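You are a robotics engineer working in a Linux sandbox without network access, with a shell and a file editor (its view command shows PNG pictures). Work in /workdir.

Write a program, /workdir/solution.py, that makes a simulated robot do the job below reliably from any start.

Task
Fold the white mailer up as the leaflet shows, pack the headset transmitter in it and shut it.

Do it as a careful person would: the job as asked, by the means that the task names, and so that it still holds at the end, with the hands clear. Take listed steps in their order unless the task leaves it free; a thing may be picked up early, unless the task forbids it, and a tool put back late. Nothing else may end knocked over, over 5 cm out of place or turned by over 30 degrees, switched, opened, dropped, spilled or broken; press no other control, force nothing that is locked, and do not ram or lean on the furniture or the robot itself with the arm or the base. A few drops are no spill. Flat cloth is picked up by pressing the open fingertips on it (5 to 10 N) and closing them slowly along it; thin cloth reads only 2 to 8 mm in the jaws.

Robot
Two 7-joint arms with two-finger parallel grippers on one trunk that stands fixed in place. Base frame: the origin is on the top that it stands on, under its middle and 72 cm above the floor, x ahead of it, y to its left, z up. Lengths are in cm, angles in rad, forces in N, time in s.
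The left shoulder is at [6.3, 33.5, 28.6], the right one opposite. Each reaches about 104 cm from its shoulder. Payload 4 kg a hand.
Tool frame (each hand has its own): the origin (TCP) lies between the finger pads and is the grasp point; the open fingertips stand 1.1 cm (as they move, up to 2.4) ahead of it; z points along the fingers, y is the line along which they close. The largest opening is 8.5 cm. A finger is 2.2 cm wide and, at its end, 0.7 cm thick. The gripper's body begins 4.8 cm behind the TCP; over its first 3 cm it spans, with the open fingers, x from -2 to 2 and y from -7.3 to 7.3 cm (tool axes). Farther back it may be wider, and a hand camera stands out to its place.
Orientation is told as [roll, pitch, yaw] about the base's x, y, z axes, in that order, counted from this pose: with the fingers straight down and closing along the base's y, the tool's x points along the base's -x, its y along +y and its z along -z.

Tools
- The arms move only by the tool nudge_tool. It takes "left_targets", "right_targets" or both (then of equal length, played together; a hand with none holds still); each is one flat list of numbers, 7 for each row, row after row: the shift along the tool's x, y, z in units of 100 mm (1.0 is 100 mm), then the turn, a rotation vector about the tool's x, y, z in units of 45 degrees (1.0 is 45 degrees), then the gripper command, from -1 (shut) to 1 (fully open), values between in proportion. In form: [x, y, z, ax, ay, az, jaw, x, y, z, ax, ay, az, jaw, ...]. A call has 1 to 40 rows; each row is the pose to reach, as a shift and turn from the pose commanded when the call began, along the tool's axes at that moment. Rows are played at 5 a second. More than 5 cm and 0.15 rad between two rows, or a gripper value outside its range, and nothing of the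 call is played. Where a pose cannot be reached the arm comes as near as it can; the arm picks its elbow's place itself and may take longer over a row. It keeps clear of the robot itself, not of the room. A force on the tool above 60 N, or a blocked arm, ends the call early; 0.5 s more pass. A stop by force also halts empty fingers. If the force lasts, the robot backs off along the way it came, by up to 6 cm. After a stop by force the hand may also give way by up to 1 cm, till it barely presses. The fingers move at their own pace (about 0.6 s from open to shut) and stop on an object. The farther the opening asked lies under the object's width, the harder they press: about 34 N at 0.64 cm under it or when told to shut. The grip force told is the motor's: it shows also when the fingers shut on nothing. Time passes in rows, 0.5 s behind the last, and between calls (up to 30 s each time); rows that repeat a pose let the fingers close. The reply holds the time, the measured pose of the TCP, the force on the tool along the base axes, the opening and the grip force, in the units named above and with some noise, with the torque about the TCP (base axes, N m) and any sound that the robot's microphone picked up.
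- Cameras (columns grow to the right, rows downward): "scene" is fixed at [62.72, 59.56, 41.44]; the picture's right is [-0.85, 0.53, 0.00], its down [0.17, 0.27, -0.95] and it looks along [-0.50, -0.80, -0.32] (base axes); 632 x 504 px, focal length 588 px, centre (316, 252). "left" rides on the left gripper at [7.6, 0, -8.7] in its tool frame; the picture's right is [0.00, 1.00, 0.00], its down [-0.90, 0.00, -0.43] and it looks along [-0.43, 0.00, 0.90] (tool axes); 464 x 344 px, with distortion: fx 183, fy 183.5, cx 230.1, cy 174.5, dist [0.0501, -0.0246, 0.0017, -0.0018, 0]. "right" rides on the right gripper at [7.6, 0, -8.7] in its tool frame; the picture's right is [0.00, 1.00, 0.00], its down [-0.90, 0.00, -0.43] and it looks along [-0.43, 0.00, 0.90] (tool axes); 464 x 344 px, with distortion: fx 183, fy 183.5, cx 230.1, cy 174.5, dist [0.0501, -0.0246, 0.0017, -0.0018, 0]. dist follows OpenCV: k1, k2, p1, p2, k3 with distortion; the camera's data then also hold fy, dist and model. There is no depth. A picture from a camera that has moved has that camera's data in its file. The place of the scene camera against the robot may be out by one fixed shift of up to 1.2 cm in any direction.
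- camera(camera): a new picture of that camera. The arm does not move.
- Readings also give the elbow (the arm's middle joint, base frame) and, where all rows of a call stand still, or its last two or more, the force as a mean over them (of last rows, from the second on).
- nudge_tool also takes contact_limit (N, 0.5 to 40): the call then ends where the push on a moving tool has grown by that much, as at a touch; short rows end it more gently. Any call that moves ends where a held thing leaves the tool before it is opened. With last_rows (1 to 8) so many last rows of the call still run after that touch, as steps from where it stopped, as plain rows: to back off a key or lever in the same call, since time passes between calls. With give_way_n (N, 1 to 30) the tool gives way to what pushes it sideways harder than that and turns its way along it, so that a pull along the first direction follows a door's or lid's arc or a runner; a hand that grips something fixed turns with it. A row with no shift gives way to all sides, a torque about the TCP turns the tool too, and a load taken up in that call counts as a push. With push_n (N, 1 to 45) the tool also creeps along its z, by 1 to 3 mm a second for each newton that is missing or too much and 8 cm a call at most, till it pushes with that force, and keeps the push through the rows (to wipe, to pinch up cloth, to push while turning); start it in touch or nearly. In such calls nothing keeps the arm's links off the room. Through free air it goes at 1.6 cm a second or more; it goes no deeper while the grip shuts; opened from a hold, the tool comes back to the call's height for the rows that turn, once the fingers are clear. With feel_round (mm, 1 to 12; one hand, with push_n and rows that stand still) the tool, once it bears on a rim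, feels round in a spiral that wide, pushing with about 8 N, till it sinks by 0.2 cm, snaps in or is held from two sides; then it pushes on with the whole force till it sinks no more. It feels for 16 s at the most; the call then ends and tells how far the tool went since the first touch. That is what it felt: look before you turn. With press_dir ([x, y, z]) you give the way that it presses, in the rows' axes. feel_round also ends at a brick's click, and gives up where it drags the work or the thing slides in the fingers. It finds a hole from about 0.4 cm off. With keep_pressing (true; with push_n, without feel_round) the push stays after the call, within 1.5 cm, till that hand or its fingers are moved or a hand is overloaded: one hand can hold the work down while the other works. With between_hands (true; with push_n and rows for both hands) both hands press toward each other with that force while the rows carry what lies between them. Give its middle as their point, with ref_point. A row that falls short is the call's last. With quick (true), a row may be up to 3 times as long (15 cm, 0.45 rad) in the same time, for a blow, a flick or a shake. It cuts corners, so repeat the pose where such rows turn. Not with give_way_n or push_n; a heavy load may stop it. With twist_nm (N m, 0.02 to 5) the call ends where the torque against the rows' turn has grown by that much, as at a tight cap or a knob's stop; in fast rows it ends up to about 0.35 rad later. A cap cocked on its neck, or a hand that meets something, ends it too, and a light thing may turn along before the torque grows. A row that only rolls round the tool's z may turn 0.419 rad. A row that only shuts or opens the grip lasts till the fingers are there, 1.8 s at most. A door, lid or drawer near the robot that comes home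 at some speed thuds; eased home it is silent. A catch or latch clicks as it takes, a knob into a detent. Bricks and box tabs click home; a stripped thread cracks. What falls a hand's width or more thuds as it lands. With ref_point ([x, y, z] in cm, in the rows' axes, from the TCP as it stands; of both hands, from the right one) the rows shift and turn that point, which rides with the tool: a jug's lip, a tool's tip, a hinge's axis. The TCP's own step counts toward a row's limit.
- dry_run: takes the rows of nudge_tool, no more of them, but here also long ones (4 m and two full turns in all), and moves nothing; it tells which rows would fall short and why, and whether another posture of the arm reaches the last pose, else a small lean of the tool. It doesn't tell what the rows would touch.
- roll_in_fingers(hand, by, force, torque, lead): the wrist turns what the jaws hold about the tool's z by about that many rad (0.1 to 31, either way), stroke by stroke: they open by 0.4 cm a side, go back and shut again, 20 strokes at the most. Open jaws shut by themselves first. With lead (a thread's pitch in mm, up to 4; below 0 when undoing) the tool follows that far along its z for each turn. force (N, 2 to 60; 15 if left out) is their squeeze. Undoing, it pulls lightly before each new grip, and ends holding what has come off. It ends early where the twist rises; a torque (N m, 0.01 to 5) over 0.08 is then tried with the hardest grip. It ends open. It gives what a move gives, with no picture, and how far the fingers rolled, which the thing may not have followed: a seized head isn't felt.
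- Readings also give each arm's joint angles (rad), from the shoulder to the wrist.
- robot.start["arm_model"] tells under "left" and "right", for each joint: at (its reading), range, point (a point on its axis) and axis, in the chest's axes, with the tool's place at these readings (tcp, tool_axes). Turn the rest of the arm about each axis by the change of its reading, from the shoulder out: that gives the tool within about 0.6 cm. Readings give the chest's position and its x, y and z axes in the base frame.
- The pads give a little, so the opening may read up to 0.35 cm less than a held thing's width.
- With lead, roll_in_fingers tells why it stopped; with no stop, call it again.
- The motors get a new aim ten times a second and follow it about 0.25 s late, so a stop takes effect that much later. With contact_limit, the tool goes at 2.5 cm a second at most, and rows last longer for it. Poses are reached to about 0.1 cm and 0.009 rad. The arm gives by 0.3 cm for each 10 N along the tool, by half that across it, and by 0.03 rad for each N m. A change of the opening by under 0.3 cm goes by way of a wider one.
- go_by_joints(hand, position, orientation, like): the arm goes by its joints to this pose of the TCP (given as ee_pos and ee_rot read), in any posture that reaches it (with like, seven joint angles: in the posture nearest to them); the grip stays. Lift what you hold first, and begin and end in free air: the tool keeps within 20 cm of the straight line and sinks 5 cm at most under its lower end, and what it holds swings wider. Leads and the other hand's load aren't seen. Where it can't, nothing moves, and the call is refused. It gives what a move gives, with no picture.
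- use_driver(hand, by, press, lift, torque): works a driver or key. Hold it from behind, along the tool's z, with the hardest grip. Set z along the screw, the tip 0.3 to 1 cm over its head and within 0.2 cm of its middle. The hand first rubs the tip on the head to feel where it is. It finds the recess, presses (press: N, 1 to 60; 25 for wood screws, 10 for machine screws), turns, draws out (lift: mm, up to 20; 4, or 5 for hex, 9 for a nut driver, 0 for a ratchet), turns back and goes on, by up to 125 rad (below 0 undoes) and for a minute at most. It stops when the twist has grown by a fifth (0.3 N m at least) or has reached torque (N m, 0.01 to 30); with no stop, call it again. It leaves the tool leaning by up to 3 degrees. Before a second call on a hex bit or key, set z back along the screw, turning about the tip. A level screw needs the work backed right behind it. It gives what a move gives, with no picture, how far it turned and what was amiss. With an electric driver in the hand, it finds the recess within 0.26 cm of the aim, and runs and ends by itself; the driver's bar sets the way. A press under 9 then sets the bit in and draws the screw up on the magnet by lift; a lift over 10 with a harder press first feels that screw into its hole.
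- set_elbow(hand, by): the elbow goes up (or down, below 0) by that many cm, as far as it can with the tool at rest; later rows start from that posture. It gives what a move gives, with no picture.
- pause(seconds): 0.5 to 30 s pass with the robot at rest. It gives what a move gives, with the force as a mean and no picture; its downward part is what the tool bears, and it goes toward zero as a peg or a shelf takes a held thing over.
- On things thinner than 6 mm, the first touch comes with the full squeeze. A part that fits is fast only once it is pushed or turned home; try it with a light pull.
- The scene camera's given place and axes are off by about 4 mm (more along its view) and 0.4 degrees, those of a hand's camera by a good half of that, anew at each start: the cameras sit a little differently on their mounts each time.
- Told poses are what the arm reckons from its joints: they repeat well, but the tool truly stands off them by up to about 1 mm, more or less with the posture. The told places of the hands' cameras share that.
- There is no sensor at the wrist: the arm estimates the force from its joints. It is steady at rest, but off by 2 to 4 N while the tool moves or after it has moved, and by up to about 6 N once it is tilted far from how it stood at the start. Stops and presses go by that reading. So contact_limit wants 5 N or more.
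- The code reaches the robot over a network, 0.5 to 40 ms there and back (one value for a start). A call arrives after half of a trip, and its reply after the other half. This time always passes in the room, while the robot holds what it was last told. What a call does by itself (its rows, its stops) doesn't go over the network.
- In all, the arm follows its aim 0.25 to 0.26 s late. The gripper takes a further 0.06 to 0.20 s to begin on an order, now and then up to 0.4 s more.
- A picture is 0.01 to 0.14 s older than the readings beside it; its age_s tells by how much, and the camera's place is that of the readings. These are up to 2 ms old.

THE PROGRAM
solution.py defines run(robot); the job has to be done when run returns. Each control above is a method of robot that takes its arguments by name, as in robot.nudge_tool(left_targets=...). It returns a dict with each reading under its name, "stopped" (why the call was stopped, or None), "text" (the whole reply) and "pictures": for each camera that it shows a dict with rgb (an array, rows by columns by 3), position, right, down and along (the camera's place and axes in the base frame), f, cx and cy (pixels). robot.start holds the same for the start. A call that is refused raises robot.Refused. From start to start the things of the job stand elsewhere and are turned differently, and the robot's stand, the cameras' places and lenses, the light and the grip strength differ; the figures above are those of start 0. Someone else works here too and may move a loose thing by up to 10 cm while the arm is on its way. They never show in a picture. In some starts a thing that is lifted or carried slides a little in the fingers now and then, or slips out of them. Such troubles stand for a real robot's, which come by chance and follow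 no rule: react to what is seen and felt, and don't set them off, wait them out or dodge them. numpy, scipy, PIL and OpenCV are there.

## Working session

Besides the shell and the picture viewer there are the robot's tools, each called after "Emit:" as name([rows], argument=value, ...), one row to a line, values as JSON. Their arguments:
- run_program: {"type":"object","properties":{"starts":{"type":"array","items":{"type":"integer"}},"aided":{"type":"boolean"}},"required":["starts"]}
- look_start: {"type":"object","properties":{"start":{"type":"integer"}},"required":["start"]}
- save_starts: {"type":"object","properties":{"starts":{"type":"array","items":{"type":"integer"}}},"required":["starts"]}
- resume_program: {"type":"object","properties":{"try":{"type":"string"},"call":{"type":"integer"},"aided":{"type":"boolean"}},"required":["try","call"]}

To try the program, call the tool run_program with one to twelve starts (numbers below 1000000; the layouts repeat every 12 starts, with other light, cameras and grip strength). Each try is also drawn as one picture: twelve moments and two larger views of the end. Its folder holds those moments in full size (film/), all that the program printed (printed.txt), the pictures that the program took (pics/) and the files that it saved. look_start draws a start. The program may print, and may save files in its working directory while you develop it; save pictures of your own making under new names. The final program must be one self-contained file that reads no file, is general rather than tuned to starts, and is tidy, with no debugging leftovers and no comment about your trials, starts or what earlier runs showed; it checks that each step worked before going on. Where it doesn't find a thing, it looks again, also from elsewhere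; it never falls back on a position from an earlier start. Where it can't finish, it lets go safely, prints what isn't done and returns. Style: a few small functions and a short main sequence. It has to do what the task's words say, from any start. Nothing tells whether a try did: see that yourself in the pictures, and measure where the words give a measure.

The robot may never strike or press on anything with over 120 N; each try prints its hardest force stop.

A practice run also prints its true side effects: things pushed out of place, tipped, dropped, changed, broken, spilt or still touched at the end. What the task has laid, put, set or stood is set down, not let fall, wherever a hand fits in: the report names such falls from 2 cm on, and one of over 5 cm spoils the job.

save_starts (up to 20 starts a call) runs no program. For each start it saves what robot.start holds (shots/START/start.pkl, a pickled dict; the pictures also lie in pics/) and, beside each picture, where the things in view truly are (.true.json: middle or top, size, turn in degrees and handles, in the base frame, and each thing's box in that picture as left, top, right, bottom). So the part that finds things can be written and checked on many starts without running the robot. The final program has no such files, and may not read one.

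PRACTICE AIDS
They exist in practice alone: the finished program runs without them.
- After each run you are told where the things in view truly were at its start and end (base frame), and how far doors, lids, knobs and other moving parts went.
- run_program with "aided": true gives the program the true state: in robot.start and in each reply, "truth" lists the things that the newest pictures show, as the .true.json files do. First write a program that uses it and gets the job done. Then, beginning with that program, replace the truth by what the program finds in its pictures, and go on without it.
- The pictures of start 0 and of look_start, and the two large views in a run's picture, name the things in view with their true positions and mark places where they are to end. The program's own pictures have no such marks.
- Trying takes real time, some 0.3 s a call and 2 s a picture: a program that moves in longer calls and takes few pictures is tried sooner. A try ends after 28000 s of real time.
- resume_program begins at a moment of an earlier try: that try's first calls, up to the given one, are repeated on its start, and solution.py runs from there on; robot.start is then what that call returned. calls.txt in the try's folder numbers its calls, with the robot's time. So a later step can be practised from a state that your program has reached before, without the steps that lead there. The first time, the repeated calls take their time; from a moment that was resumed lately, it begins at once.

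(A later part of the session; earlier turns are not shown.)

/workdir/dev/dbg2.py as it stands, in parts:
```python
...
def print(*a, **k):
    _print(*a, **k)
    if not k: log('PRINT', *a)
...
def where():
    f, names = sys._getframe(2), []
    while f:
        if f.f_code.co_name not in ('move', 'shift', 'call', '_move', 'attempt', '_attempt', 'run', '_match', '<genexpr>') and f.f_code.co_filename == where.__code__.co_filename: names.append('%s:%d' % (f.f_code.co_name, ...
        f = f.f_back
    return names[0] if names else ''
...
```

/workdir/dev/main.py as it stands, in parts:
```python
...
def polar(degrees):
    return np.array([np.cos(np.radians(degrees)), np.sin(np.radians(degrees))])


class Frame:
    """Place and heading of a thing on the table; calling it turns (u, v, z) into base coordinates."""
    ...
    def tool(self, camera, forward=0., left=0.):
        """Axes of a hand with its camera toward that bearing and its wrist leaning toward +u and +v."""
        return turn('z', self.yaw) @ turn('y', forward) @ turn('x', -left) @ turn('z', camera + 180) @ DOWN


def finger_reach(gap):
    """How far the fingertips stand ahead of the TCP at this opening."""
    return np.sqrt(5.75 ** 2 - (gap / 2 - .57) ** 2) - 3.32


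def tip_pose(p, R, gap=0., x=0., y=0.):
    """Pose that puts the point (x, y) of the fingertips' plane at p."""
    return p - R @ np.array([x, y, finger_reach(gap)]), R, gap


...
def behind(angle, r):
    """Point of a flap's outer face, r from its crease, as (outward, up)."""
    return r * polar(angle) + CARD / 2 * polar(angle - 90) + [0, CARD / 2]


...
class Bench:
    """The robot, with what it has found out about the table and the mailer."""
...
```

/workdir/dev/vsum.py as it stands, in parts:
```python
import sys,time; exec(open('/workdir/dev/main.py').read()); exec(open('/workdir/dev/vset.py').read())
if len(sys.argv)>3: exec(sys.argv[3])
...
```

View /tmp/a.png

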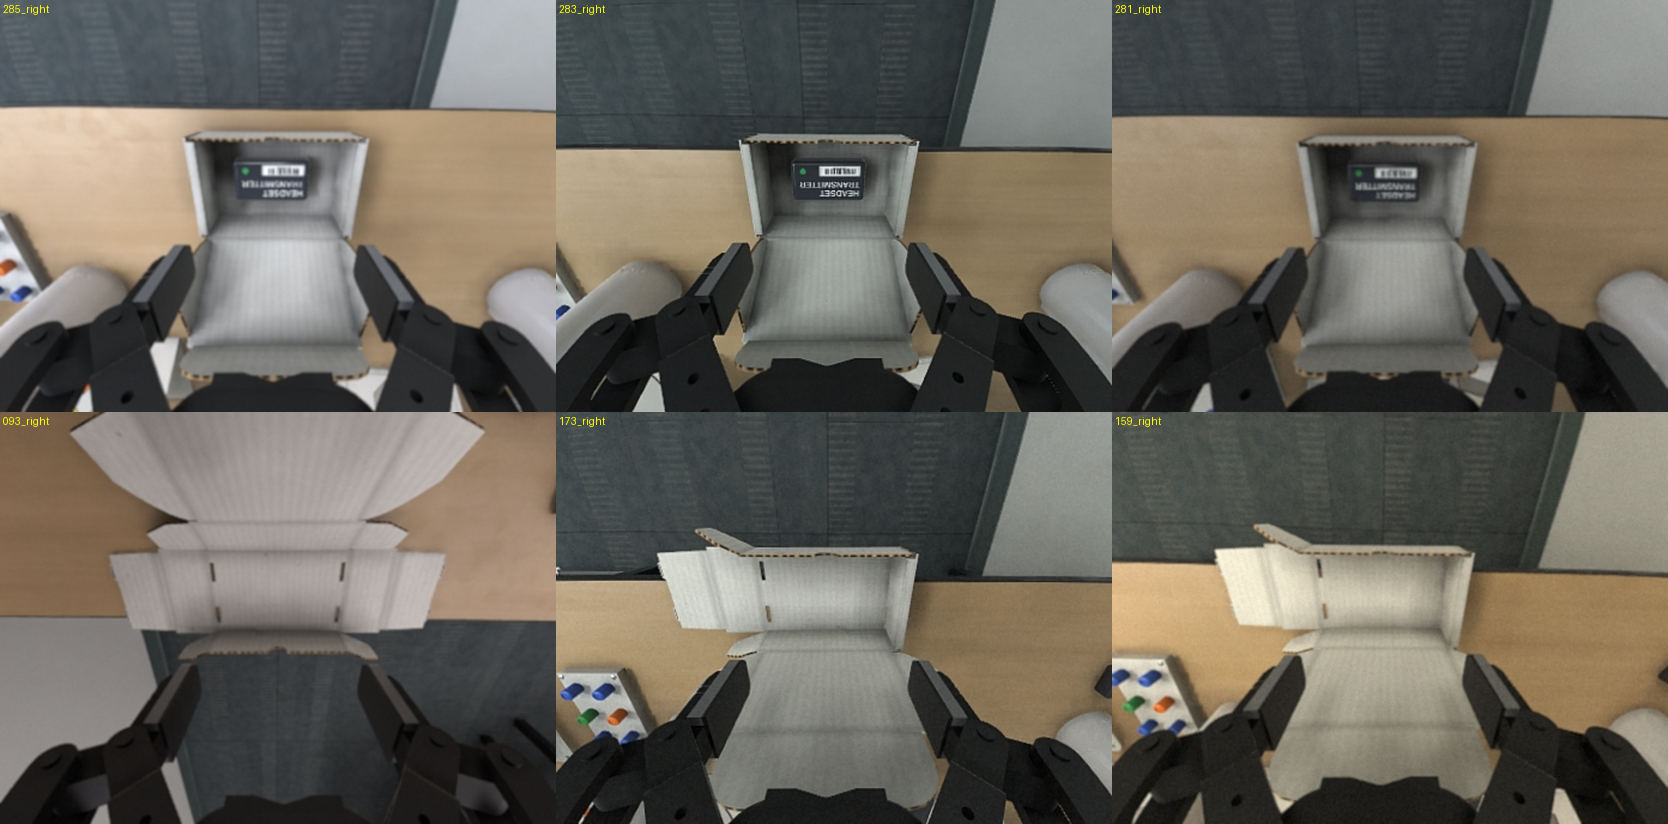

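```bash
cd /workdir && grep -h "roll_flap:4[5-7][0-9] . lag.*g5\.[0-9]" runs/029*/log.txt runs/030*/log.txt | grep "OW=9" | cut -c1-140; cat > dev/geo.py <<'E'
"""hand and card geometry for clearance checks (box frame = base frame)"""
import numpy as np
exec(open('/workdir/dev/main.py').read())
from scipy.spatial import ConvexHull
from matplotlib.path import Path as MP
def prism(yz,x0,x1,d=.3):
    yz=np.array(yz,float); yz=yz[ConvexHull(yz).vertices]; P=[]
    for a,b in zip(yz,np.roll(yz,-1,0)):
        n=int(np.linalg.norm(b-a)/d)+1; P+=[a+(b-a)*k/n for k in range(n)]
    P=np.array(P); xs=np.linspace(x0,x1,int((x1-x0)/d)+2)
    g=np.array([(y,z) for y in np.arange(yz[:,0].min(),yz[:,0].max(),d*1.5) for z in np.arange(yz[:,1].min(),yz[:,1].max(),d*1.5)]); g=g[MP(yz).contains_points(g)]
    return np.array([(x,*p) for x in xs for p in P]+[(x,*p) for x in (x0,x1) for p in g])
def caps(a,b,r): return [np.array(c)+r*polar(t) for c in (a,b) for t in range(0,360,30)]
_H={}
def hand_parts(gap):
    gap=round(gap,1)
    if gap in _H: return _H[gap]
    g,t=gap/2,finger_reach(gap); J=(g+.75,t-4.45); K=(g+2.55,t-5.1)
    th=np.arctan2(3.68,4.42)-np.arctan2(J[0]-1.32,J[1]+7.75); C=np.array([3.06,-8.35])+3.17*polar(np.degrees(th)-6.8)
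    F={'pad':prism([(g,t),(g+.72,t),(g+.72,t-3.75),(g,t-3.75)],-1.1,1.1),
       'follower':prism([(g+.7,t-.65),(g+1.35,t-.9)]+caps(J,K,.6),-1.15,1.15),
       'spring':prism(caps((1.32,-7.75),J,.65),-1.95,1.95),
       'coupler':prism(caps(K,C,.62),-1.35,1.35),'driver':prism(caps((3.06,-8.35),C,.7),-1.35,1.35)}
    H={}
    for n,p in F.items(): H[n+'+']=p; H[n+'-']=p*[1,-1,1]
    H['base']=np.r_[prism([(-3.75,-6.5),(3.75,-6.5),(3.75,-9),(-3.75,-9)],-3,3,.5),np.array([(*(3.9*polar(a)),z) for a in range(0,360,8) for z in np.arange(-30,-9,.6)])]
    H['rear']=prism([(-2,-8.4),(2,-8.4),(2,-12),(-2,-12)],-5.4,-3,.4); H['camera']=prism([(-2.2,-8.3),(2.2,-8.3),(2.2,-12),(-2.2,-12)],4,9.6,.4)
    _H[gap]=H; return H
def hand_points(pose): p,R,g=pose; return {n:p+q@R.T for n,q in hand_parts(g).items()}
def hinge(T,point,axis,deg):
    R=Rot.from_rotvec(np.radians(deg)*np.array(axis,float)).as_matrix(); p=np.array([*point,.15]); return T[0]@R, T[0]@(p-R@p)+T[1]
def card(FW=90,BW=90,lid=0,TF=0,FE=(-25,-25),BE=(-20,-20),OW=(0,0),WT=(0,0),IW=(0,0),LW=(0,0)):
    """panels: name -> (R, t, polygon); pairs are (side -1, side +1)"""
    I=(np.eye(3),np.zeros(3)); r=lambda a,b,c,d:[(a,c),(b,c),(b,d),(a,d)]
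    f=hinge(I,(5.25,0),(0,-1,0),FW); b=hinge(I,(-5.25,0),(0,1,0),BW); l=hinge(b,(-10.3,0),(0,1,0),lid); t=hinge(l,(-20.3,0),(0,1,0),TF)
    P={'base':(*I,r(-5.25,5.25,-8.27,8.27)),'FW':(*f,r(5.25,10.2,-8,8)),'BW':(*b,r(-10.3,-5.25,-8,8)),'lid':(*l,r(-20.3,-10.3,-7.2,7.2)),'TF':(*t,r(-25.05,-20.3,-6.7,6.7))}
    for k,s in enumerate((-1,1)):
        m=lambda q:[(u,s*v) for u,v in q]; H=lambda T,v,a:hinge(T,(0,s*v),(s,0,0),a); n='-+'[k]
        ear=[(5.5,8),(10.05,8),(10.05,10.3),(8.55,12.8),(5.5,12.8)]
        P['FE'+n]=(*H(f,8,FE[k]),m(ear)); P['BE'+n]=(*H(b,8,BE[k]),m([(-u,v) for u,v in ear]))
        o=H(I,8.27,OW[k]); w=H(o,13.35,WT[k]); i=H(w,14,IW[k])
        P['OW'+n]=(*o,m(r(-5.3,5.3,8.27,13.35))); P['WT'+n]=(*w,m(r(-5.3,5.3,13.35,14))); P['IW'+n]=(*i,m([(-4.9,14),(4.9,14),(4.65,18.85),(3.7,19.2),(-3.7,19.2),(-4.65,18.85)]))
        P['LW'+n]=(*H(l,7.1,LW[k]),m([(-10.8,7.1),(-11.5,9.1),(-12.8,10.1),(-15,11.35),(-17.3,11.35),(-19.6,9.3),(-20.1,7.1)]))
    return P
def dist(points,panel):
    R,t,poly=panel; q=(points-t)@R; poly=np.array(poly,float); xy=q[:,:2]; d=np.full(len(q),9e9)
    for a,b in zip(poly,np.roll(poly,-1,0)):
        k=np.clip((xy-a)@(b-a)/((b-a)@(b-a)),0,1); d=np.minimum(d,np.linalg.norm(xy-a-k[:,None]*(b-a),axis=1))
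    d[MP(poly).contains_points(xy)]=0; h=np.abs(q[:,2]-.15)-.15
    return np.where(d>0,np.hypot(d,np.maximum(h,0)),h).min()
def clear(pose,P,skip=(),n=2):
    H=hand_points(pose); out=[]
    for pn,panel in P.items():
        if pn in skip: continue
        out.append(min((dist(q,panel),hn,pn) for hn,q in H.items() if (hn[:-1],pn) not in skip))
    return sorted(out)[:n]
def fmt(c): return '  '.join('%.2f %s/%s'%x for x in c)
def dense(poses,step=.7):
    a=Bench.__new__(Bench); a.aim={'h':poses[0]}; return [poses[0]]+a.path('h',poses[1:],step)
def hands(p1,p2):
    from scipy.spatial import cKDTree
    A,B=hand_points(p1),hand_points(p2); T={n:cKDTree(q) for n,q in B.items()}
    return min((T[m].query(q)[0].min(),n,m) for n,q in A.items() for m in B)
def draw(poses,P,out='/tmp/a.png',lim=((-14,16),(-22,22),(-5,24))):
    import matplotlib; matplotlib.use('Agg'); import matplotlib.pyplot as pl
    fig,ax=pl.subplots(1,3,figsize=(15,5))
    for a,(i,j) in zip(ax,((0,2),(1,2),(0,1))):
        for R,t,poly in P.values():
            q=np.c_[np.array(poly+poly[:1]),np.full(len(poly)+1,.15)]@R.T+t; a.plot(q[:,i],q[:,j],'k',lw=.8)
        for pose in poses:
            for n,q in hand_points(pose).items(): h=q[:,[i,j]]; h=h[ConvexHull(h).vertices]; a.fill(*h.T,alpha=.25)
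        a.set_xlim(lim[i]); a.set_ylim(lim[j]); a.set_aspect(1)
    pl.tight_layout(); pl.savefig(out,dpi=85)
box=Frame(0,0,0)
E
cat > /tmp/g1.py <<'E'
exec(open('/workdir/dev/geo.py').read())
side=1
def finger(u, v, z, lean, gap=5.2): return tip_pose(box(u, side * v, z), box.tool(0, lean), gap, x=1.1, y=side * gap / 2)
def lift(angle):
    v, z = behind(angle, 4.); return finger(5.4, 9.5 + v, z - 2.9, 45)
path=dense([*map(lift,(0,15,30,45,60,80)),finger(5,10.9,6,42),finger(3.5,10.4,9.4,30),finger(3.2,8.9,9.5,25),finger(3,7.45,9,20),finger(2.5,5.5,7.6,15)],.6)
def need(pose,du):
    Q=np.vstack(list(hand_points(pose).values()))+[du,0,0]; N=np.concatenate([[n]*len(q) for n,q in hand_points(pose).items()])
    v,z=Q[:,1]-8.27,Q[:,2]-.15; r=np.hypot(v,z); m=(r<10.9)&(Q[:,0]<np.where(r<5.75,5.3,4.75))
    if not m.any(): return (0,'')
    a=np.degrees(np.arctan2(z,v)+.15/r); k=np.argmax(np.where(m,a,-99))
    if a[k]<=90: return '%3.0f %-9s r%.1f'%(a[k],N[k],r[k])
    z2=z-5.4; r2=np.hypot(v,z2); m=(r2<5.5)&(Q[:,0]<4.75); a2=np.degrees(np.arctan2(z2,v)+.15/r2); k=np.argmax(np.where(m,a2,-99))
    return '%3.0f %-9s r%.1f'%(a2[k],N[k],r2[k]+5.4)
for p in path[::1]: print((p[0]+p[1]@[1.1,2.6,finger_reach(5.2)]).round(1),' | '.join(need(p,du) for du in (-.3,0,.3)))
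E
python3 /tmp/g1.py
```

```text
[98] roll_flap:469 r lag[-0.05 -0.12  0.11] F3 g5.15 q4=1.67 | LIW=12 LOW=91 LWT=43
[134] roll_flap:469 l lag[-0.08  0.04  0.04] F3 g5.23 q4=2.10 | LFE=90 LIW=89 M=[29.3,11.0,0.2]/92/0 RBE=96 RIW=12 ROW=91 RWT=42
[106] roll_flap:469 r lag[ 0.   -0.01  0.08] F4 g5.20 q4=1.68 | LIW=13 LOW=91 LWT=41 M=[28.2,11.2,0.2]/90/0
[144] roll_flap:469 l lag[-0.05  0.04  0.16] F3 g5.28 q4=2.14 | LBE=90 M=[28.3,11.5,0.2]/91/0 RIW=12 ROW=91 RWT=42
[106] roll_flap:469 r lag[ 0.   -0.08  0.15] F3 g5.28 q4=1.70 | LBE=92 LIW=12 LOW=91 LWT=42 M=[28.9,10.1,0.2]/90/0
[144] roll_flap:469 l lag[ 0.01  0.18 -0.01] F2 g5.28 q4=2.10 | M=[29.0,10.2,0.2]/90/0 RIW=12 ROW=91 RWT=43
[100] roll_flap:469 r lag[-0.02 -0.08  0.07] F3 g5.28 q4=1.78 | LIW=13 LOW=91 LWT=43 M=[24.7,10.9,0.2]/90/0
[140] roll_flap:469 l lag[-0.    0.04  0.09] F3 g5.28 q4=2.23 | LFE=90 M=[24.9,11.1,0.2]/90/0 RIW=12 ROW=91 RWT=42
[144] roll_flap:470 r lag[ 0.05 -0.01  0.07] F5 g5.24 q4=1.70 | LIW=12 LOW=91 LWT=44
[194] roll_flap:470 l lag[-0.02  0.17  0.02] F3 g5.20 q4=2.08 | LFE=90 LIW=87 M=[29.7,10.4,0.2]/91/0 RIW=13 ROW=91 RWT=40
[124] roll_flap:470 r lag[ 0.01 -0.04  0.12] F4 g5.26 q4=1.64 | LIW=13 LOW=91 LWT=42 M=[30.4,10.5,0.2]/90/0
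[160] roll_flap:470 l lag[0.33 0.1  0.23] F9 g5.54 q4=2.06 | LIW=87 M=[28.8,10.6,0.3]/100/2 RBE=92 RIW=13 ROW=91 RWT=18
[106] roll_flap:470 r lag[ 0.04 -0.02  0.14] F4 g5.19 q4=1.69 | LIW=13 LOW=91 LWT=40 M=[29.0,10.6,0.2]/90/0
[147] roll_flap:470 l lag[-0.08  0.06  0.12] F3 g5.19 q4=2.10 | M=[29.0,10.9,0.2]/91/0 RIW=12 ROW=91 RWT=41
[106] roll_flap:470 r lag[-0.04 -0.03  0.11] F3 g5.21 q4=1.69 | LIW=12 LOW=91 LWT=42
[144] roll_flap:470 l lag[-0.01  0.07  0.01] F5 g5.32 q4=2.09 | LFE=90 M=[29.3,10.6,0.2]/90/0 RIW=12 ROW=91 RWT=42
[106] roll_flap:470 r lag[-0.01 -0.02 -0.01] F3 g5.20 q4=1.83 | LIW=13 LOW=91 LWT=43
[142] roll_flap:470 l lag[-0.02 -0.02  0.13] F3 g5.20 q4=2.25 | M=[23.5,10.7,0.2]/89/0 RBE=96 RFE=98 RIW=12 ROW=91 RWT=41
[106] roll_flap:470 r lag[-0.05 -0.    0.05] F4 g5.21 q4=1.67 | LIW=12 LOW=91 LWT=44
[147] roll_flap:470 l lag[0.24 0.06 0.1 ] F5 g5.53 q4=2.10 | M=[27.4,10.2,0.3]/102/2 RIW=13 ROW=91 RWT=20
[149] roll_flap:474 l lag[0.54 0.09 1.01] F24 g5.00 q4=2.19 | M=[27.1,10.0,0.2]/103/0 RIW=11 ROW=91 RWT=41Traceback (most recent call last):
  File "/tmp/g1.py", line 1, in <module>
    exec(open('/workdir/dev/geo.py').read())
    ~~~~^^^^^^^^^^^^^^^^^^^^^^^^^^^^^^^^^^^^
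  File "<string>", line 5, in <module>
ModuleNotFoundError: No module named 'matplotlib'
```

```bash
cd /workdir && python3 - <<'E'
s=open('dev/geo.py').read()
s=s.replace("from matplotlib.path import Path as MP\n","""class MP:
    def __init__(s,p): s.p=np.array(p,float)
    def contains_points(s,q):
        c=np.array([(b[0]-a[0])*(q[:,1]-a[1])-(b[1]-a[1])*(q[:,0]-a[0]) for a,b in zip(s.p,np.roll(s.p,-1,0))]); return (c>=0).all(0)|(c<=0).all(0)
""")
i=s.index("    import matplotlib;"); j=s.index("box=Frame")
s=s[:i]+'''    ims=[]; S=13
    for i,j in ((0,2),(1,2),(0,1)):
        im=np.full((int((lim[j][1]-lim[j][0])*S),int((lim[i][1]-lim[i][0])*S),3),255,np.uint8); px=lambda q:np.int32(np.c_[q[:,i]-lim[i][0],lim[j][1]-q[:,j]]*S)
        for k,pose in enumerate(poses):
            for n,q in hand_points(pose).items(): cv2.polylines(im,[cv2.convexHull(px(q))],True,((200,80,0),(0,140,0),(0,0,220),(160,0,160))[k%4],1,cv2.LINE_AA)
        for R,t,poly in P.values(): cv2.polylines(im,[px(np.c_[np.array(poly),np.full(len(poly),.15)]@R.T+t)],True,(0,0,0),2,cv2.LINE_AA)
        ims.append(im)
    h=max(len(i) for i in ims); cv2.imwrite(out,np.hstack([cv2.copyMakeBorder(i,0,h-len(i),0,2,cv2.BORDER_CONSTANT) for i in ims]))
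'''+s[j:]
open('dev/geo.py','w').write(s)
E
python3 /tmp/g1.py
```

```text
[ 5.4 13.5 -2.9]   8 follower+ r3.2 |   3 follower+ r3.7 |  -2 follower+ r4.6
[ 5.4 13.5 -2.4]  17 follower+ r3.2 |  11 follower+ r3.7 |   7 follower+ r3.5
[ 5.4 13.4 -1.9]  26 follower+ r3.4 |  19 follower+ r3.8 |  15 follower+ r3.5
[ 5.4 13.2 -1.4]  34 follower+ r3.4 |  27 follower+ r3.5 |  24 follower+ r3.5
[ 5.4 13.  -0.9]  43 follower+ r3.6 |  36 follower+ r3.5 |  32 follower+ r3.5
[ 5.4 12.7 -0.5]  51 follower+ r3.7 |  44 follower+ r3.6 |  41 follower+ r3.5
[ 5.4 12.4 -0. ]  58 follower+ r3.8 |  52 follower+ r3.6 |  49 follower+ r3.6
[ 5.4 12.   0.3]  66 follower+ r3.9 |  60 follower+ r3.7 |  57 follower+ r3.6
[ 5.4 11.6  0.6]  73 follower+ r4.0 |  68 follower+ r3.8 |  65 follower+ r3.7
[ 5.4 11.2  0.8]  79 follower+ r4.1 |  75 follower+ r3.8 |  73 follower+ r3.7
[ 5.4 10.8  1. ]  86 follower+ r4.2 |  82 follower+ r3.9 |  80 follower+ r3.7
[ 5.4 10.3  1.2] -37 pad+      r8.1 |  88 follower+ r4.0 |  87 follower+ r3.8
[ 5.4 10.4  1.7] -23 pad+      r7.8 |  88 follower+ r4.5 |  86 follower+ r4.3
[ 5.3 10.5  2.2]  90 follower+ r5.4 |  89 follower+ r5.2 |  86 follower+ r4.9
[ 5.3 10.5  2.8]  88 follower+ r5.6 |  87 follower+ r5.6 |  87 follower+ r5.6
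[ 5.2 10.6  3.3]  87 follower+ r6.1 |  85 follower+ r5.6 |  84 follower+ r5.6
[ 5.2 10.7  3.8]  86 follower+ r6.7 |  85 follower+ r6.5 |  83 follower+ r6.2
[ 5.1 10.7  4.4]  87 follower+ r7.4 |  85 follower+ r7.0 |  83 follower+ r6.7
[ 5.1 10.8  4.9]  87 follower+ r7.9 |  86 follower+ r7.8 |  84 follower+ r7.4
[ 5.  10.8  5.5]  87 follower+ r8.7 |  86 follower+ r8.3 |  84 follower+ r7.9
[ 5.  10.9  6. ]  87 follower+ r9.2 |  86 follower+ r8.8 |  84 follower+ r8.5
[ 4.8 10.8  6.5]  89 follower+ r10.1 |  88 follower+ r9.7 |  86 follower+ r9.3
[ 4.6 10.8  7. ]  90 follower+ r10.7 |  90 follower+ r10.5 |  88 follower+ r10.1
[ 4.4 10.7  7.4]  91 follower+ r10.9 |  90 follower+ r10.9 |  89 follower+ r10.8
[ 4.1 10.6  7.9]  91 follower+ r10.9 |  90 follower+ r10.8 |  89 follower+ r10.8
[ 3.9 10.5  8.4]  90 follower+ r10.8 |  90 follower+ r10.8 |  89 follower+ r10.9
[ 3.7 10.5  8.9]  90 follower+ r10.8 |  89 follower+ r10.8 |  89 follower+ r10.8
[ 3.5 10.4  9.4]  88 follower+ r10.8 |  88 follower+ r10.8 |  88 follower+ r10.8
[3.4 9.9 9.4]  92 follower+ r10.7 |  92 follower+ r10.7 |  92 follower+ r10.7
[3.3 9.4 9.5]  98 follower+ r10.8 |  98 follower+ r10.8 |  98 follower+ r10.8
[3.2 8.9 9.5] 102 follower+ r10.7 | 102 follower+ r10.7 | 102 follower+ r10.7
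[3.1 8.4 9.3] 107 follower+ r10.7 | 107 follower+ r10.7 | 107 follower+ r10.7
[3.1 7.9 9.2] 113 follower+ r10.7 | 113 follower+ r10.7 | 113 follower+ r10.7
[3.  7.4 9. ] 119 follower+ r10.2 | 119 follower+ r10.2 | 119 follower+ r10.2
[2.9 7.1 8.7] 124 follower+ r10.2 | 124 follower+ r10.2 | 124 follower+ r10.2
[2.8 6.7 8.4] 131 pad+      r9.1 | 131 pad+      r9.1 | 131 pad+      r9.1
[2.7 6.3 8.2] 138 pad+      r9.2 | 138 pad+      r9.2 | 138 pad+      r9.2
[2.6 5.9 7.9] 145 pad+      r9.3 | 145 pad+      r9.3 | 145 pad+      r9.3
[2.5 5.5 7.6] 152 pad+      r9.4 | 152 pad+      r9.4 | 152 pad+      r9.4
```

```bash
cd /workdir && cat >> /tmp/g1.py <<'E'
print()
for p in path[8:32]:
    a=float(need(p,0).split()[0]); P=card(OW=(90,min(a,90)),WT=(90,max(a-90,0)),IW=(90,0),FE=(90,90),BE=(90,90))
    H=hand_points(p); print((p[0]+p[1]@[1.1,2.6,finger_reach(5.2)]).round(1),a,' '.join('%s %.2f'%(n,min(dist(H[n],P[k]) for k in('OW+','WT+','IW+'))) for n in ('pad+','spring+','coupler+','driver+','base','rear')))
draw([path[11],path[20],path[24],path[27]],card(OW=(90,89),WT=(90,0),IW=(90,0),FE=(90,90),BE=(90,90)))
E
python3 /tmp/g1.py | tail -24
```

```text
[ 5.4 11.6  0.6] 68.0 pad+ 0.93 spring+ 0.69 coupler+ 1.81 driver+ 5.82 base 3.87 rear 4.41
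[ 5.4 11.2  0.8] 75.0 pad+ 1.00 spring+ 0.73 coupler+ 1.72 driver+ 5.70 base 3.87 rear 4.38
[ 5.4 10.8  1. ] 82.0 pad+ 1.07 spring+ 0.85 coupler+ 1.64 driver+ 5.59 base 3.86 rear 4.52
[ 5.4 10.3  1.2] 88.0 pad+ 1.06 spring+ 0.97 coupler+ 1.62 driver+ 5.52 base 3.89 rear 4.81
[ 5.4 10.4  1.7] 88.0 pad+ 1.10 spring+ 1.20 coupler+ 1.70 driver+ 5.45 base 3.83 rear 5.06
[ 5.3 10.5  2.2] 89.0 pad+ 1.23 spring+ 1.32 coupler+ 1.88 driver+ 5.35 base 3.81 rear 5.44
[ 5.3 10.5  2.8] 87.0 pad+ 1.09 spring+ 1.16 coupler+ 1.88 driver+ 5.34 base 3.79 rear 5.61
[ 5.2 10.6  3.3] 85.0 pad+ 0.92 spring+ 1.00 coupler+ 1.88 driver+ 5.38 base 3.89 rear 5.83
[ 5.2 10.7  3.8] 85.0 pad+ 0.93 spring+ 0.97 coupler+ 1.84 driver+ 5.41 base 4.08 rear 6.16
[ 5.1 10.7  4.4] 85.0 pad+ 0.94 spring+ 0.93 coupler+ 1.79 driver+ 5.50 base 4.33 rear 6.50
[ 5.1 10.8  4.9] 86.0 pad+ 1.09 spring+ 0.99 coupler+ 1.71 driver+ 5.61 base 4.64 rear 6.88
[ 5.  10.8  5.5] 86.0 pad+ 1.12 spring+ 0.97 coupler+ 1.66 driver+ 5.80 base 4.99 rear 7.23
[ 5.  10.9  6. ] 86.0 pad+ 1.14 spring+ 0.98 coupler+ 1.62 driver+ 6.04 base 5.34 rear 7.61
[ 4.8 10.8  6.5] 88.0 pad+ 1.35 spring+ 1.21 coupler+ 1.40 driver+ 6.02 base 5.49 rear 7.88
[ 4.6 10.8  7. ] 90.0 pad+ 1.62 spring+ 1.53 coupler+ 1.49 driver+ 6.11 base 5.69 rear 8.22
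[ 4.4 10.7  7.4] 90.0 pad+ 1.55 spring+ 1.61 coupler+ 1.68 driver+ 6.31 base 5.86 rear 8.51
[ 4.1 10.6  7.9] 90.0 pad+ 1.47 spring+ 1.72 coupler+ 1.90 driver+ 6.54 base 6.07 rear 8.81
[ 3.9 10.5  8.4] 90.0 pad+ 1.40 spring+ 1.88 coupler+ 2.16 driver+ 6.81 base 6.31 rear 9.13
[ 3.7 10.5  8.9] 89.0 pad+ 1.14 spring+ 2.01 coupler+ 2.47 driver+ 7.13 base 6.56 rear 9.44
[ 3.5 10.4  9.4] 88.0 pad+ 0.88 spring+ 2.24 coupler+ 2.83 driver+ 7.50 base 6.86 rear 9.81
[3.4 9.9 9.4] 92.0 pad+ 0.91 spring+ 2.23 coupler+ 2.82 driver+ 7.48 base 6.84 rear 9.83
[3.3 9.4 9.5] 98.0 pad+ 0.85 spring+ 2.28 coupler+ 2.88 driver+ 7.53 base 6.88 rear 9.92
[3.2 8.9 9.5] 102.0 pad+ 0.65 spring+ 2.31 coupler+ 2.99 driver+ 7.65 base 6.93 rear 10.00
[3.1 8.4 9.3] 107.0 pad+ 0.50 spring+ 2.25 coupler+ 2.95 driver+ 7.60 base 6.87 rear 9.96
```

View /tmp/a.png

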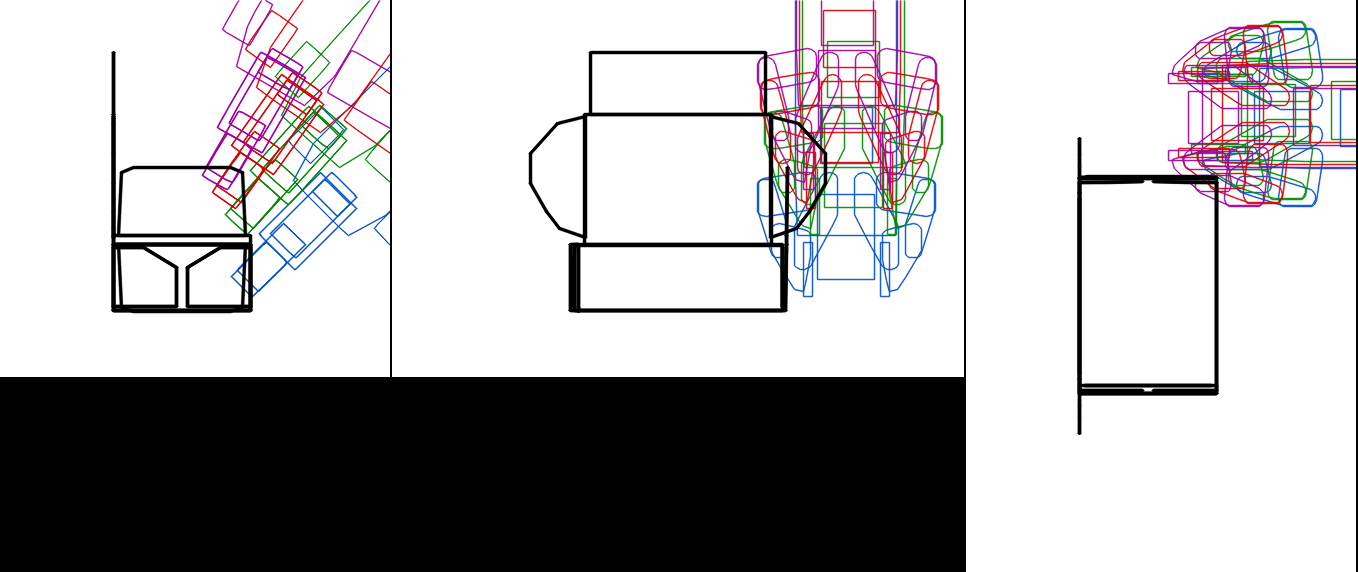

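```bash
cd /workdir && wc -l dev/main.py && sed -n 1,330p dev/main.py
```

```text
781 dev/main.py
"""Fold the white mailer as its leaflet shows, pack the headset transmitter in it and shut it.

The flat blank is slid to the table's edge, where a finger can get under its flaps. One hand holds the
card while the other folds; each crease is bent far past square, since it springs back.
Places on the mailer are (u, v, z): u toward its front wall, v along it, z up from the table, in cm.
Angles are in degrees. A pose is (position of the TCP, tool axes, opening).
"""
import itertools
import re

import cv2
import numpy as np
from scipy.spatial.transform import Rotation as Rot

DOWN = np.diag([-1., 1., -1.])
HAND = {1: 'left', -1: 'right'}
SHOULDER = {'left': np.array([6.3, 33.5, 28.6]), 'right': np.array([6.3, -33.5, 28.6])}
WRIST = 31.
# Balls (x, y, z, radius) that cover the finger links, the cameras and the wrist, in the tool's frame.
BALLS = np.array([[0, 5.5, -6.5, 2], [0, -5.5, -6.5, 2], [7.6, 0, -8.7, 3], [-3.5, 0, -10, 2.5],
                  [-4, 0, -19, 4.6], [0, 0, -WRIST, 6]])

CARD = .3
RIM = 5.38
LID_HINGE = np.array([-5.25, 5.2])


class Trouble(Exception):
    """A step did not go as it should."""


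def expect(ok, trouble):
    if not ok:
        raise Trouble(trouble)


# ---------------------------------------------------------------- geometry

def turn(axis, degrees):
    return Rot.from_euler(axis, degrees, degrees=True).as_matrix()


def polar(degrees):
    return np.array([np.cos(np.radians(degrees)), np.sin(np.radians(degrees))])


class Frame:
    """Place and heading of a thing on the table; calling it turns (u, v, z) into base coordinates."""

    def __init__(self, x, y, yaw):
        self.x, self.y, self.yaw = x, y, yaw

    def __call__(self, *p):
        return np.array([self.x, self.y, 0.]) + turn('z', self.yaw) @ np.array(p, float)

    def away(self, other):
        return np.hypot(self.x - other.x, self.y - other.y)

    def tool(self, camera, forward=0., left=0.):
        """Axes of a hand with its camera toward that bearing and its wrist leaning toward +u and +v."""
        return turn('z', self.yaw) @ turn('y', forward) @ turn('x', -left) @ turn('z', camera + 180) @ DOWN


def finger_reach(gap):
    """How far the fingertips stand ahead of the TCP at this opening."""
    return np.sqrt(5.75 ** 2 - (gap / 2 - .57) ** 2) - 3.32


def tip_pose(p, R, gap=0., x=0., y=0.):
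    """Pose that puts the point (x, y) of the fingertips' plane at p."""
    return p - R @ np.array([x, y, finger_reach(gap)]), R, gap


def resting(p, R, gap=0.):
    """Pose that puts the lowest edge or corner of the fingertips at p."""
    x, y = -np.sign(R[2, :2].round(3))
    return tip_pose(p, R, gap, 1.1 * x, (.7 + gap / 2) * y)


def behind(angle, r):
    """Point of a flap's outer face, r from its crease, as (outward, up)."""
    return r * polar(angle) + CARD / 2 * polar(angle - 90) + [0, CARD / 2]


def on_tuck(lid, tuck, r):
    """Point of the tuck flap, r from its crease, as (u, z)."""
    return LID_HINGE + 10 * polar(90 - lid) + r * polar(90 - lid - tuck)


def posture(h, p, R):
    """Joint angles near those with which the arm reaches this pose with its elbow up."""
    x, y, _ = p - WRIST * R[:, 2] - SHOULDER[h]
    azimuth = np.arctan2(y, x)
    return [azimuth, .4, 0., 2., 0., .9, (np.arctan2(R[1, 0], R[0, 0]) - azimuth + np.pi) % (2 * np.pi) - np.pi]


# ---------------------------------------------------------------- the robot

class Bench:
    """The robot, with what it has found out about the table and the mailer."""

    def __init__(self, robot):
        self.robot, self.now, self.clicks = robot, dict(robot.start), 0
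        self.aim = {h: (*self.pose(h), min(self.gap(h), 8.5)) for h in SHOULDER}
        self.camera_shift = np.zeros(3)
        self.box = self.edge = self.wall = None

    def call(self, name, **args):
        reply = getattr(self.robot, name)(**args)
        self.now.update(reply)
        self.clicks += 'click' in reply['text']
        return reply

    def pose(self, h):
        return np.array(self.now[h + '_ee_pos']), Rot.from_euler('xyz', self.now[h + '_ee_rot']).as_matrix() @ DOWN

    def gap(self, h):
        return self.now[h + '_finger_gap']

    def lag(self, h):
        """How far the hand is held back from its aim; the arm gives 1 cm for about 25 N."""
        return np.linalg.norm(self.pose(h)[0] - self.aim[h][0])

    def take_stock(self, *hands):
        """Count further moves from where these hands truly are."""
        for h in hands:
            self.aim[h] = (*self.pose(h), self.aim[h][2])

    def path(self, h, poses, step):
        (p, R, _), path = self.aim[h], []
        for q, Q, gap in poses:
            spin = Rot.from_matrix(R.T @ Q).as_rotvec()
            n = max(1, int(np.ceil(max(np.linalg.norm(q - p) / step, np.linalg.norm(spin) / .14) - 1e-6)))
            path += [(p + (q - p) * k, R @ Rot.from_rotvec(spin * k).as_matrix(), gap) for k in np.arange(1, n + 1) / n]
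            p, R = q, Q
        return path

    def move(self, h, *poses, step=3., still=0, carrying=False):
        """Go through the poses, step cm a row, and stay for some rows."""
        path = self.path(h, poses + poses[-1:] * still, step)
        while path:
            part, path, (p, R, _) = path[:40], path[40:], self.aim[h]
            rows = [[*R.T @ (q - p) / 10, *Rot.from_matrix(R.T @ Q).as_rotvec() * 4 / np.pi, gap / 4.25 - 1] for q, Q, gap in part]
            reply = self.call('nudge_tool', **{h + '_targets': np.ravel(rows).tolist()})
            why, self.aim[h] = reply['stopped'] or '', part[-1]
            if why or 'out of reach' in reply['text']:
                short, held = self.lag(h), {g: self.aim[g] for g in SHOULDER if g != h and self.lag(g) > .2}
                self.take_stock(*SHOULDER if why else [h])
                if 'left the tool' in why and not carrying:
                    for other, pose in held.items():
                        self.move(other, pose)
                    path = self.path(h, part[int(re.search(r'row (\d+)', why).group(1)) - 1:] + path, step)
                else:
                    expect(not why and short < 1, why or f'the {h} hand cannot reach')

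    def shift(self, h, by, gap=None, **how):
        p, R, now = self.aim[h]
        self.move(h, (p + by, R, now if gap is None else gap), **how)

    def travel(self, h, pose):
        """Go to a pose through free air, by the joints if the hand has to turn far."""
        p, R, _ = pose
        like, spin = posture(h, p, R), Rot.from_matrix(R.T @ self.aim[h][1]).magnitude()
        if max(spin, abs(like[6] - posture(h, *self.aim[h][:2])[6])) > 1.9:
            reply = self.call('go_by_joints', hand=h, position=p.tolist(), like=like,
                              orientation=Rot.from_matrix(R @ DOWN).as_euler('xyz').tolist())
            self.take_stock(h)
            expect(not reply['stopped'], reply['stopped'])
        self.move(h, pose, still=1)
        self.take_stock(h)

    def picture(self, camera='right'):
        picture = dict(self.call('camera', camera=camera)['pictures'][camera])
        if camera == 'right':
            picture['position'] = picture['position'] + self.pose('right')[1] @ self.camera_shift
        return picture


def press(a, h, spot, R, gap, depth):
    """Hold the card down with the fingertips."""
    a.move(h, resting(spot + [0, 0, 8], R, gap), resting(spot + [0, 0, 1], R, gap))
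    a.move(h, resting(spot - [0, 0, depth], R, gap), step=.5)
    expect(.3 < a.lag(h) < depth + .5, 'the fingers did not come to bear on the card')


def pinch(a, h, *way, thick):
    """Go along the way with open fingers and shut them at its end, on card of about this thickness."""
    a.move(h, *way, still=1)
    a.move(h, (way[-1][0] + way[-1][1][:, 2] * (finger_reach(way[-1][2]) - finger_reach(0)), way[-1][1], 0.), still=4)
    expect(abs(a.gap(h) - thick) < .18, 'the fingers did not close on the card')


def let_go(a, h, by=6.):
    """Open the fingers a little and draw them back."""
    p, R, _ = a.aim[h]
    gap = min(max(a.gap(h) + 1., 3.5), 8.5)
    a.move(h, (p, R, gap), still=2)
    a.move(h, (p - by * R[:, 2], R, gap))


def park_left(a):
    a.travel('left', tip_pose(np.array([43., 33., 18.]), Frame(0, 0, 0).tool(0, 20), a.aim['left'][2]))


# ---------------------------------------------------------------- seeing

def outline(z, *lines, foot=None, flips=((1, 1), (1, -1))):
    """Points (u, v, z, foot) along an edge, each with the direction that leads off the thing, to the lines' right."""
    rows = []
    for line, flip in itertools.product(lines, flips):
        for p, q in zip(np.array(line[:-1]), np.array(line[1:])):
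            n, way = int(np.linalg.norm(q - p) / .8) + 1, (q - p) / np.linalg.norm(q - p)
            rows += [(*(p + (q - p) * k) * flip, z, z if foot is None else foot, way[1] * flip[0], -way[0] * flip[1])
                     for k in (np.arange(n) + .5) / n]
    return np.array(rows)


FOUR = ((1, 1), (1, -1), (-1, 1), (-1, -1))
FLAPS = outline(CARD, [(5.3, 8.6), (5.3, 13.4)], [(4.9, 14.2), (4.65, 18.85), (3.8, 18.85)], [(1.7, 18.85), (0, 18.85)],
                [(3.8, 7.9), (3.8, 7.45), (1.65, 7.45), (1.65, 7.9), (3.8, 7.9)], flips=FOUR)
WINGS = outline(CARD, [(-11.5, 9.1), (-12.8, 10.1), (-15, 11.35), (-17.3, 11.35)])
BLANK = np.r_[FLAPS, WINGS, outline(CARD, [(10.2, 1.2), (10.2, 8)]),
              outline(CARD, [(10.05, 8), (10.05, 10.3), (8.55, 12.8), (5.5, 12.8)], flips=FOUR)]
FRONT = outline(5.15, [(5.4, 1.2), (5.4, 8.2)], foot=.1)
BOX = np.r_[FRONT, outline(5.25, [(5.3, 8.42), (-2.5, 8.42)], foot=.1),
            outline(5.15, [(5.1, 1.2), (5.1, 7.2)], [(5.4, 7.2), (5.4, 1.2)])]
HALF_BOX = np.r_[FLAPS[FLAPS[:, 1] > 0], BOX[BOX[:, 1] < 0]]
TRANSMITTER = outline(2.4, [(4.25, 0), (4.25, 2.4), (0, 2.4)], foot=.1, flips=FOUR)
TABLE_FRONT = outline(0, [(0, 0), (0, 30)], flips=FOUR[:1])
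TABLE_CORNER = np.r_[TABLE_FRONT, outline(0, [(-14, 0), (0, 0)], flips=FOUR[:1])]


def wood(picture):
    """How orange each pixel is."""
    red, _, blue = np.moveaxis(cv2.GaussianBlur(picture['rgb'].astype(np.float32), (0, 0), .7), -1, 0)
    return np.clip(2.5 * (red - blue) / np.percentile(red, 85), 0, None)


def white(picture):
    blue = picture['rgb'][..., 2].astype(np.float32)
    return blue / np.percentile(blue, 92) - np.minimum(wood(picture), .5) / 2


def black(picture):
    """How dark and colourless each pixel is; the part of the picture that shows the hand's own fingers is left out."""
    red = cv2.morphologyEx(picture['rgb'][..., 0].astype(np.float32), cv2.MORPH_OPEN, np.ones((5, 5)))
    shade = -np.minimum(red / np.percentile(red, 85), .6) - np.minimum(wood(picture), .5)
    shade[int(picture['cy']) + 22:] = np.nan
    return shade


def sample(picture, shade, points):
    """Values of a map of the picture at these places of the room; NaN where they are out of view."""
    axes = np.array([picture[name] for name in ('right', 'down', 'along')])
    x, y, depth = np.moveaxis((points - picture['position']) @ axes.T, -1, 0)
    x, y = x / np.maximum(depth, 1), y / np.maximum(depth, 1)
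    k1, k2, p1, p2, k3 = picture['dist']
    r = np.minimum(x * x + y * y, 3)
    bulge = 1 + r * (k1 + r * (k2 + r * k3))
    column = picture['cx'] + picture['f'] * (x * bulge + 2 * p1 * x * y + p2 * (r + 2 * x * x))
    row = picture['cy'] + picture['fy'] * (y * bulge + 2 * p2 * x * y + p1 * (r + 2 * y * y))
    return cv2.remap(np.float32(shade), np.float32(column), np.float32(row), cv2.INTER_LINEAR, borderValue=np.nan)


def fit(picture, shade, shape, places, width=.25):
    """For each place (x, y, yaw), how clearly the shade drops across the shape's edge: 1 at best."""
    x, y, yaw = np.transpose(places)[..., None]
    u, v, top, foot, du, dv = shape.T
    spin = np.exp(1j * np.radians(yaw))
    at, off = x + 1j * y + spin * (u + 1j * v), spin * (du + 1j * dv)
    view = complex(*picture['position'][:2]) - at
    z = np.where((view / off).real > 0, foot, top)
    off = off * width * np.hypot(np.abs(view), picture['position'][2] - z) / 28
    inside, outside = (sample(picture, shade, np.stack([p.real, p.imag, z], -1)) for p in (at - off, at + off))
    return np.nan_to_num(np.clip((inside - outside) / .35, -1, 1)).mean(1)


def match(picture, tone, shape, guess, spans):
    """Frame within the spans (cm, cm, degrees) of the guess at which the shape fits best, and how well it fits."""
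    shade, best = tone(picture), np.array([[guess.x, guess.y, guess.yaw]])
    unit = np.array([1, 1, 60 / np.abs(shape[:, :2]).max()])
    spans = spans / unit
    for step, width, keep in ((1, .8, 80), (.4, .4, 20), (.15, .2, 2), (.04, .13, 1)):
        around = list(itertools.product(*(np.arange(-n, n + 1) for n in np.round(spans / step))))
        places = (best[:, None] + step * unit * around).reshape(-1, 3)
        scores = [fit(picture, shade, shape, part, width) for part in np.array_split(places, len(places) // 2000 + 1)]
        best, spans = places[np.argsort(-np.concatenate(scores))[:keep]], np.minimum(spans, step)
    return Frame(*best[0]), fit(picture, shade, shape, best)[0]


def shows(picture, tone, shape, at):
    return fit(picture, tone(picture), shape, [(at.x, at.y, at.yaw)], .35)[0]


def find_mailer(a, shape, camera=0):
    """Look down on the mailer, again from higher up if it is not found and from above it if it has moved."""
    height = 17
    for _ in range(4):
        a.travel('right', tip_pose(a.box(polar(camera)[0], 0, height), a.box.tool(camera), 8.5))
        box, quality = match(a.picture(), white, shape, a.box, (13, 16, 45))
        if quality < .52:
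            height += 5
            continue
        moved, a.box, height = box.away(a.box), box, 17
        if moved < 4:
            return box
    raise Trouble('the mailer was not found')


def survey(a):
    """Find the table's front edge, and its right end, behind which a wall may stand."""
    base = Frame(0, 0, 0)
    corner, quality = match(a.picture(), wood, TABLE_CORNER, Frame(30, -45, 0), (12, 12, 3))
    park_left(a)
    if quality < .6:
        a.travel('right', tip_pose(np.array([32., -26., 22.]), base.tool(0), 8.5))
        corner, quality = match(a.picture(), wood, TABLE_CORNER, Frame(30, -45, 0), (15, 20, 3))
    expect(quality > .5, "the table's corner was not found")
    a.edge, a.wall, a.box = corner.x, corner.y, Frame(corner.x - 12, 0, 0)


def true_up_camera(a):
    """Look at the blank from two opposite sides: half of the difference is the error of the camera's mount."""
    views = []
    for camera in (0, 180):
        find_mailer(a, BLANK, camera)
        views.append(match(a.picture(), white, FLAPS, a.box, (.5, .5, 1))[0](0, 0, 0))
    error = (views[1] - views[0]) / 2
    expect(np.linalg.norm(error) < .8, 'the blank was moved')
    a.camera_shift = a.camera_shift - a.pose('right')[1].T @ error
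```

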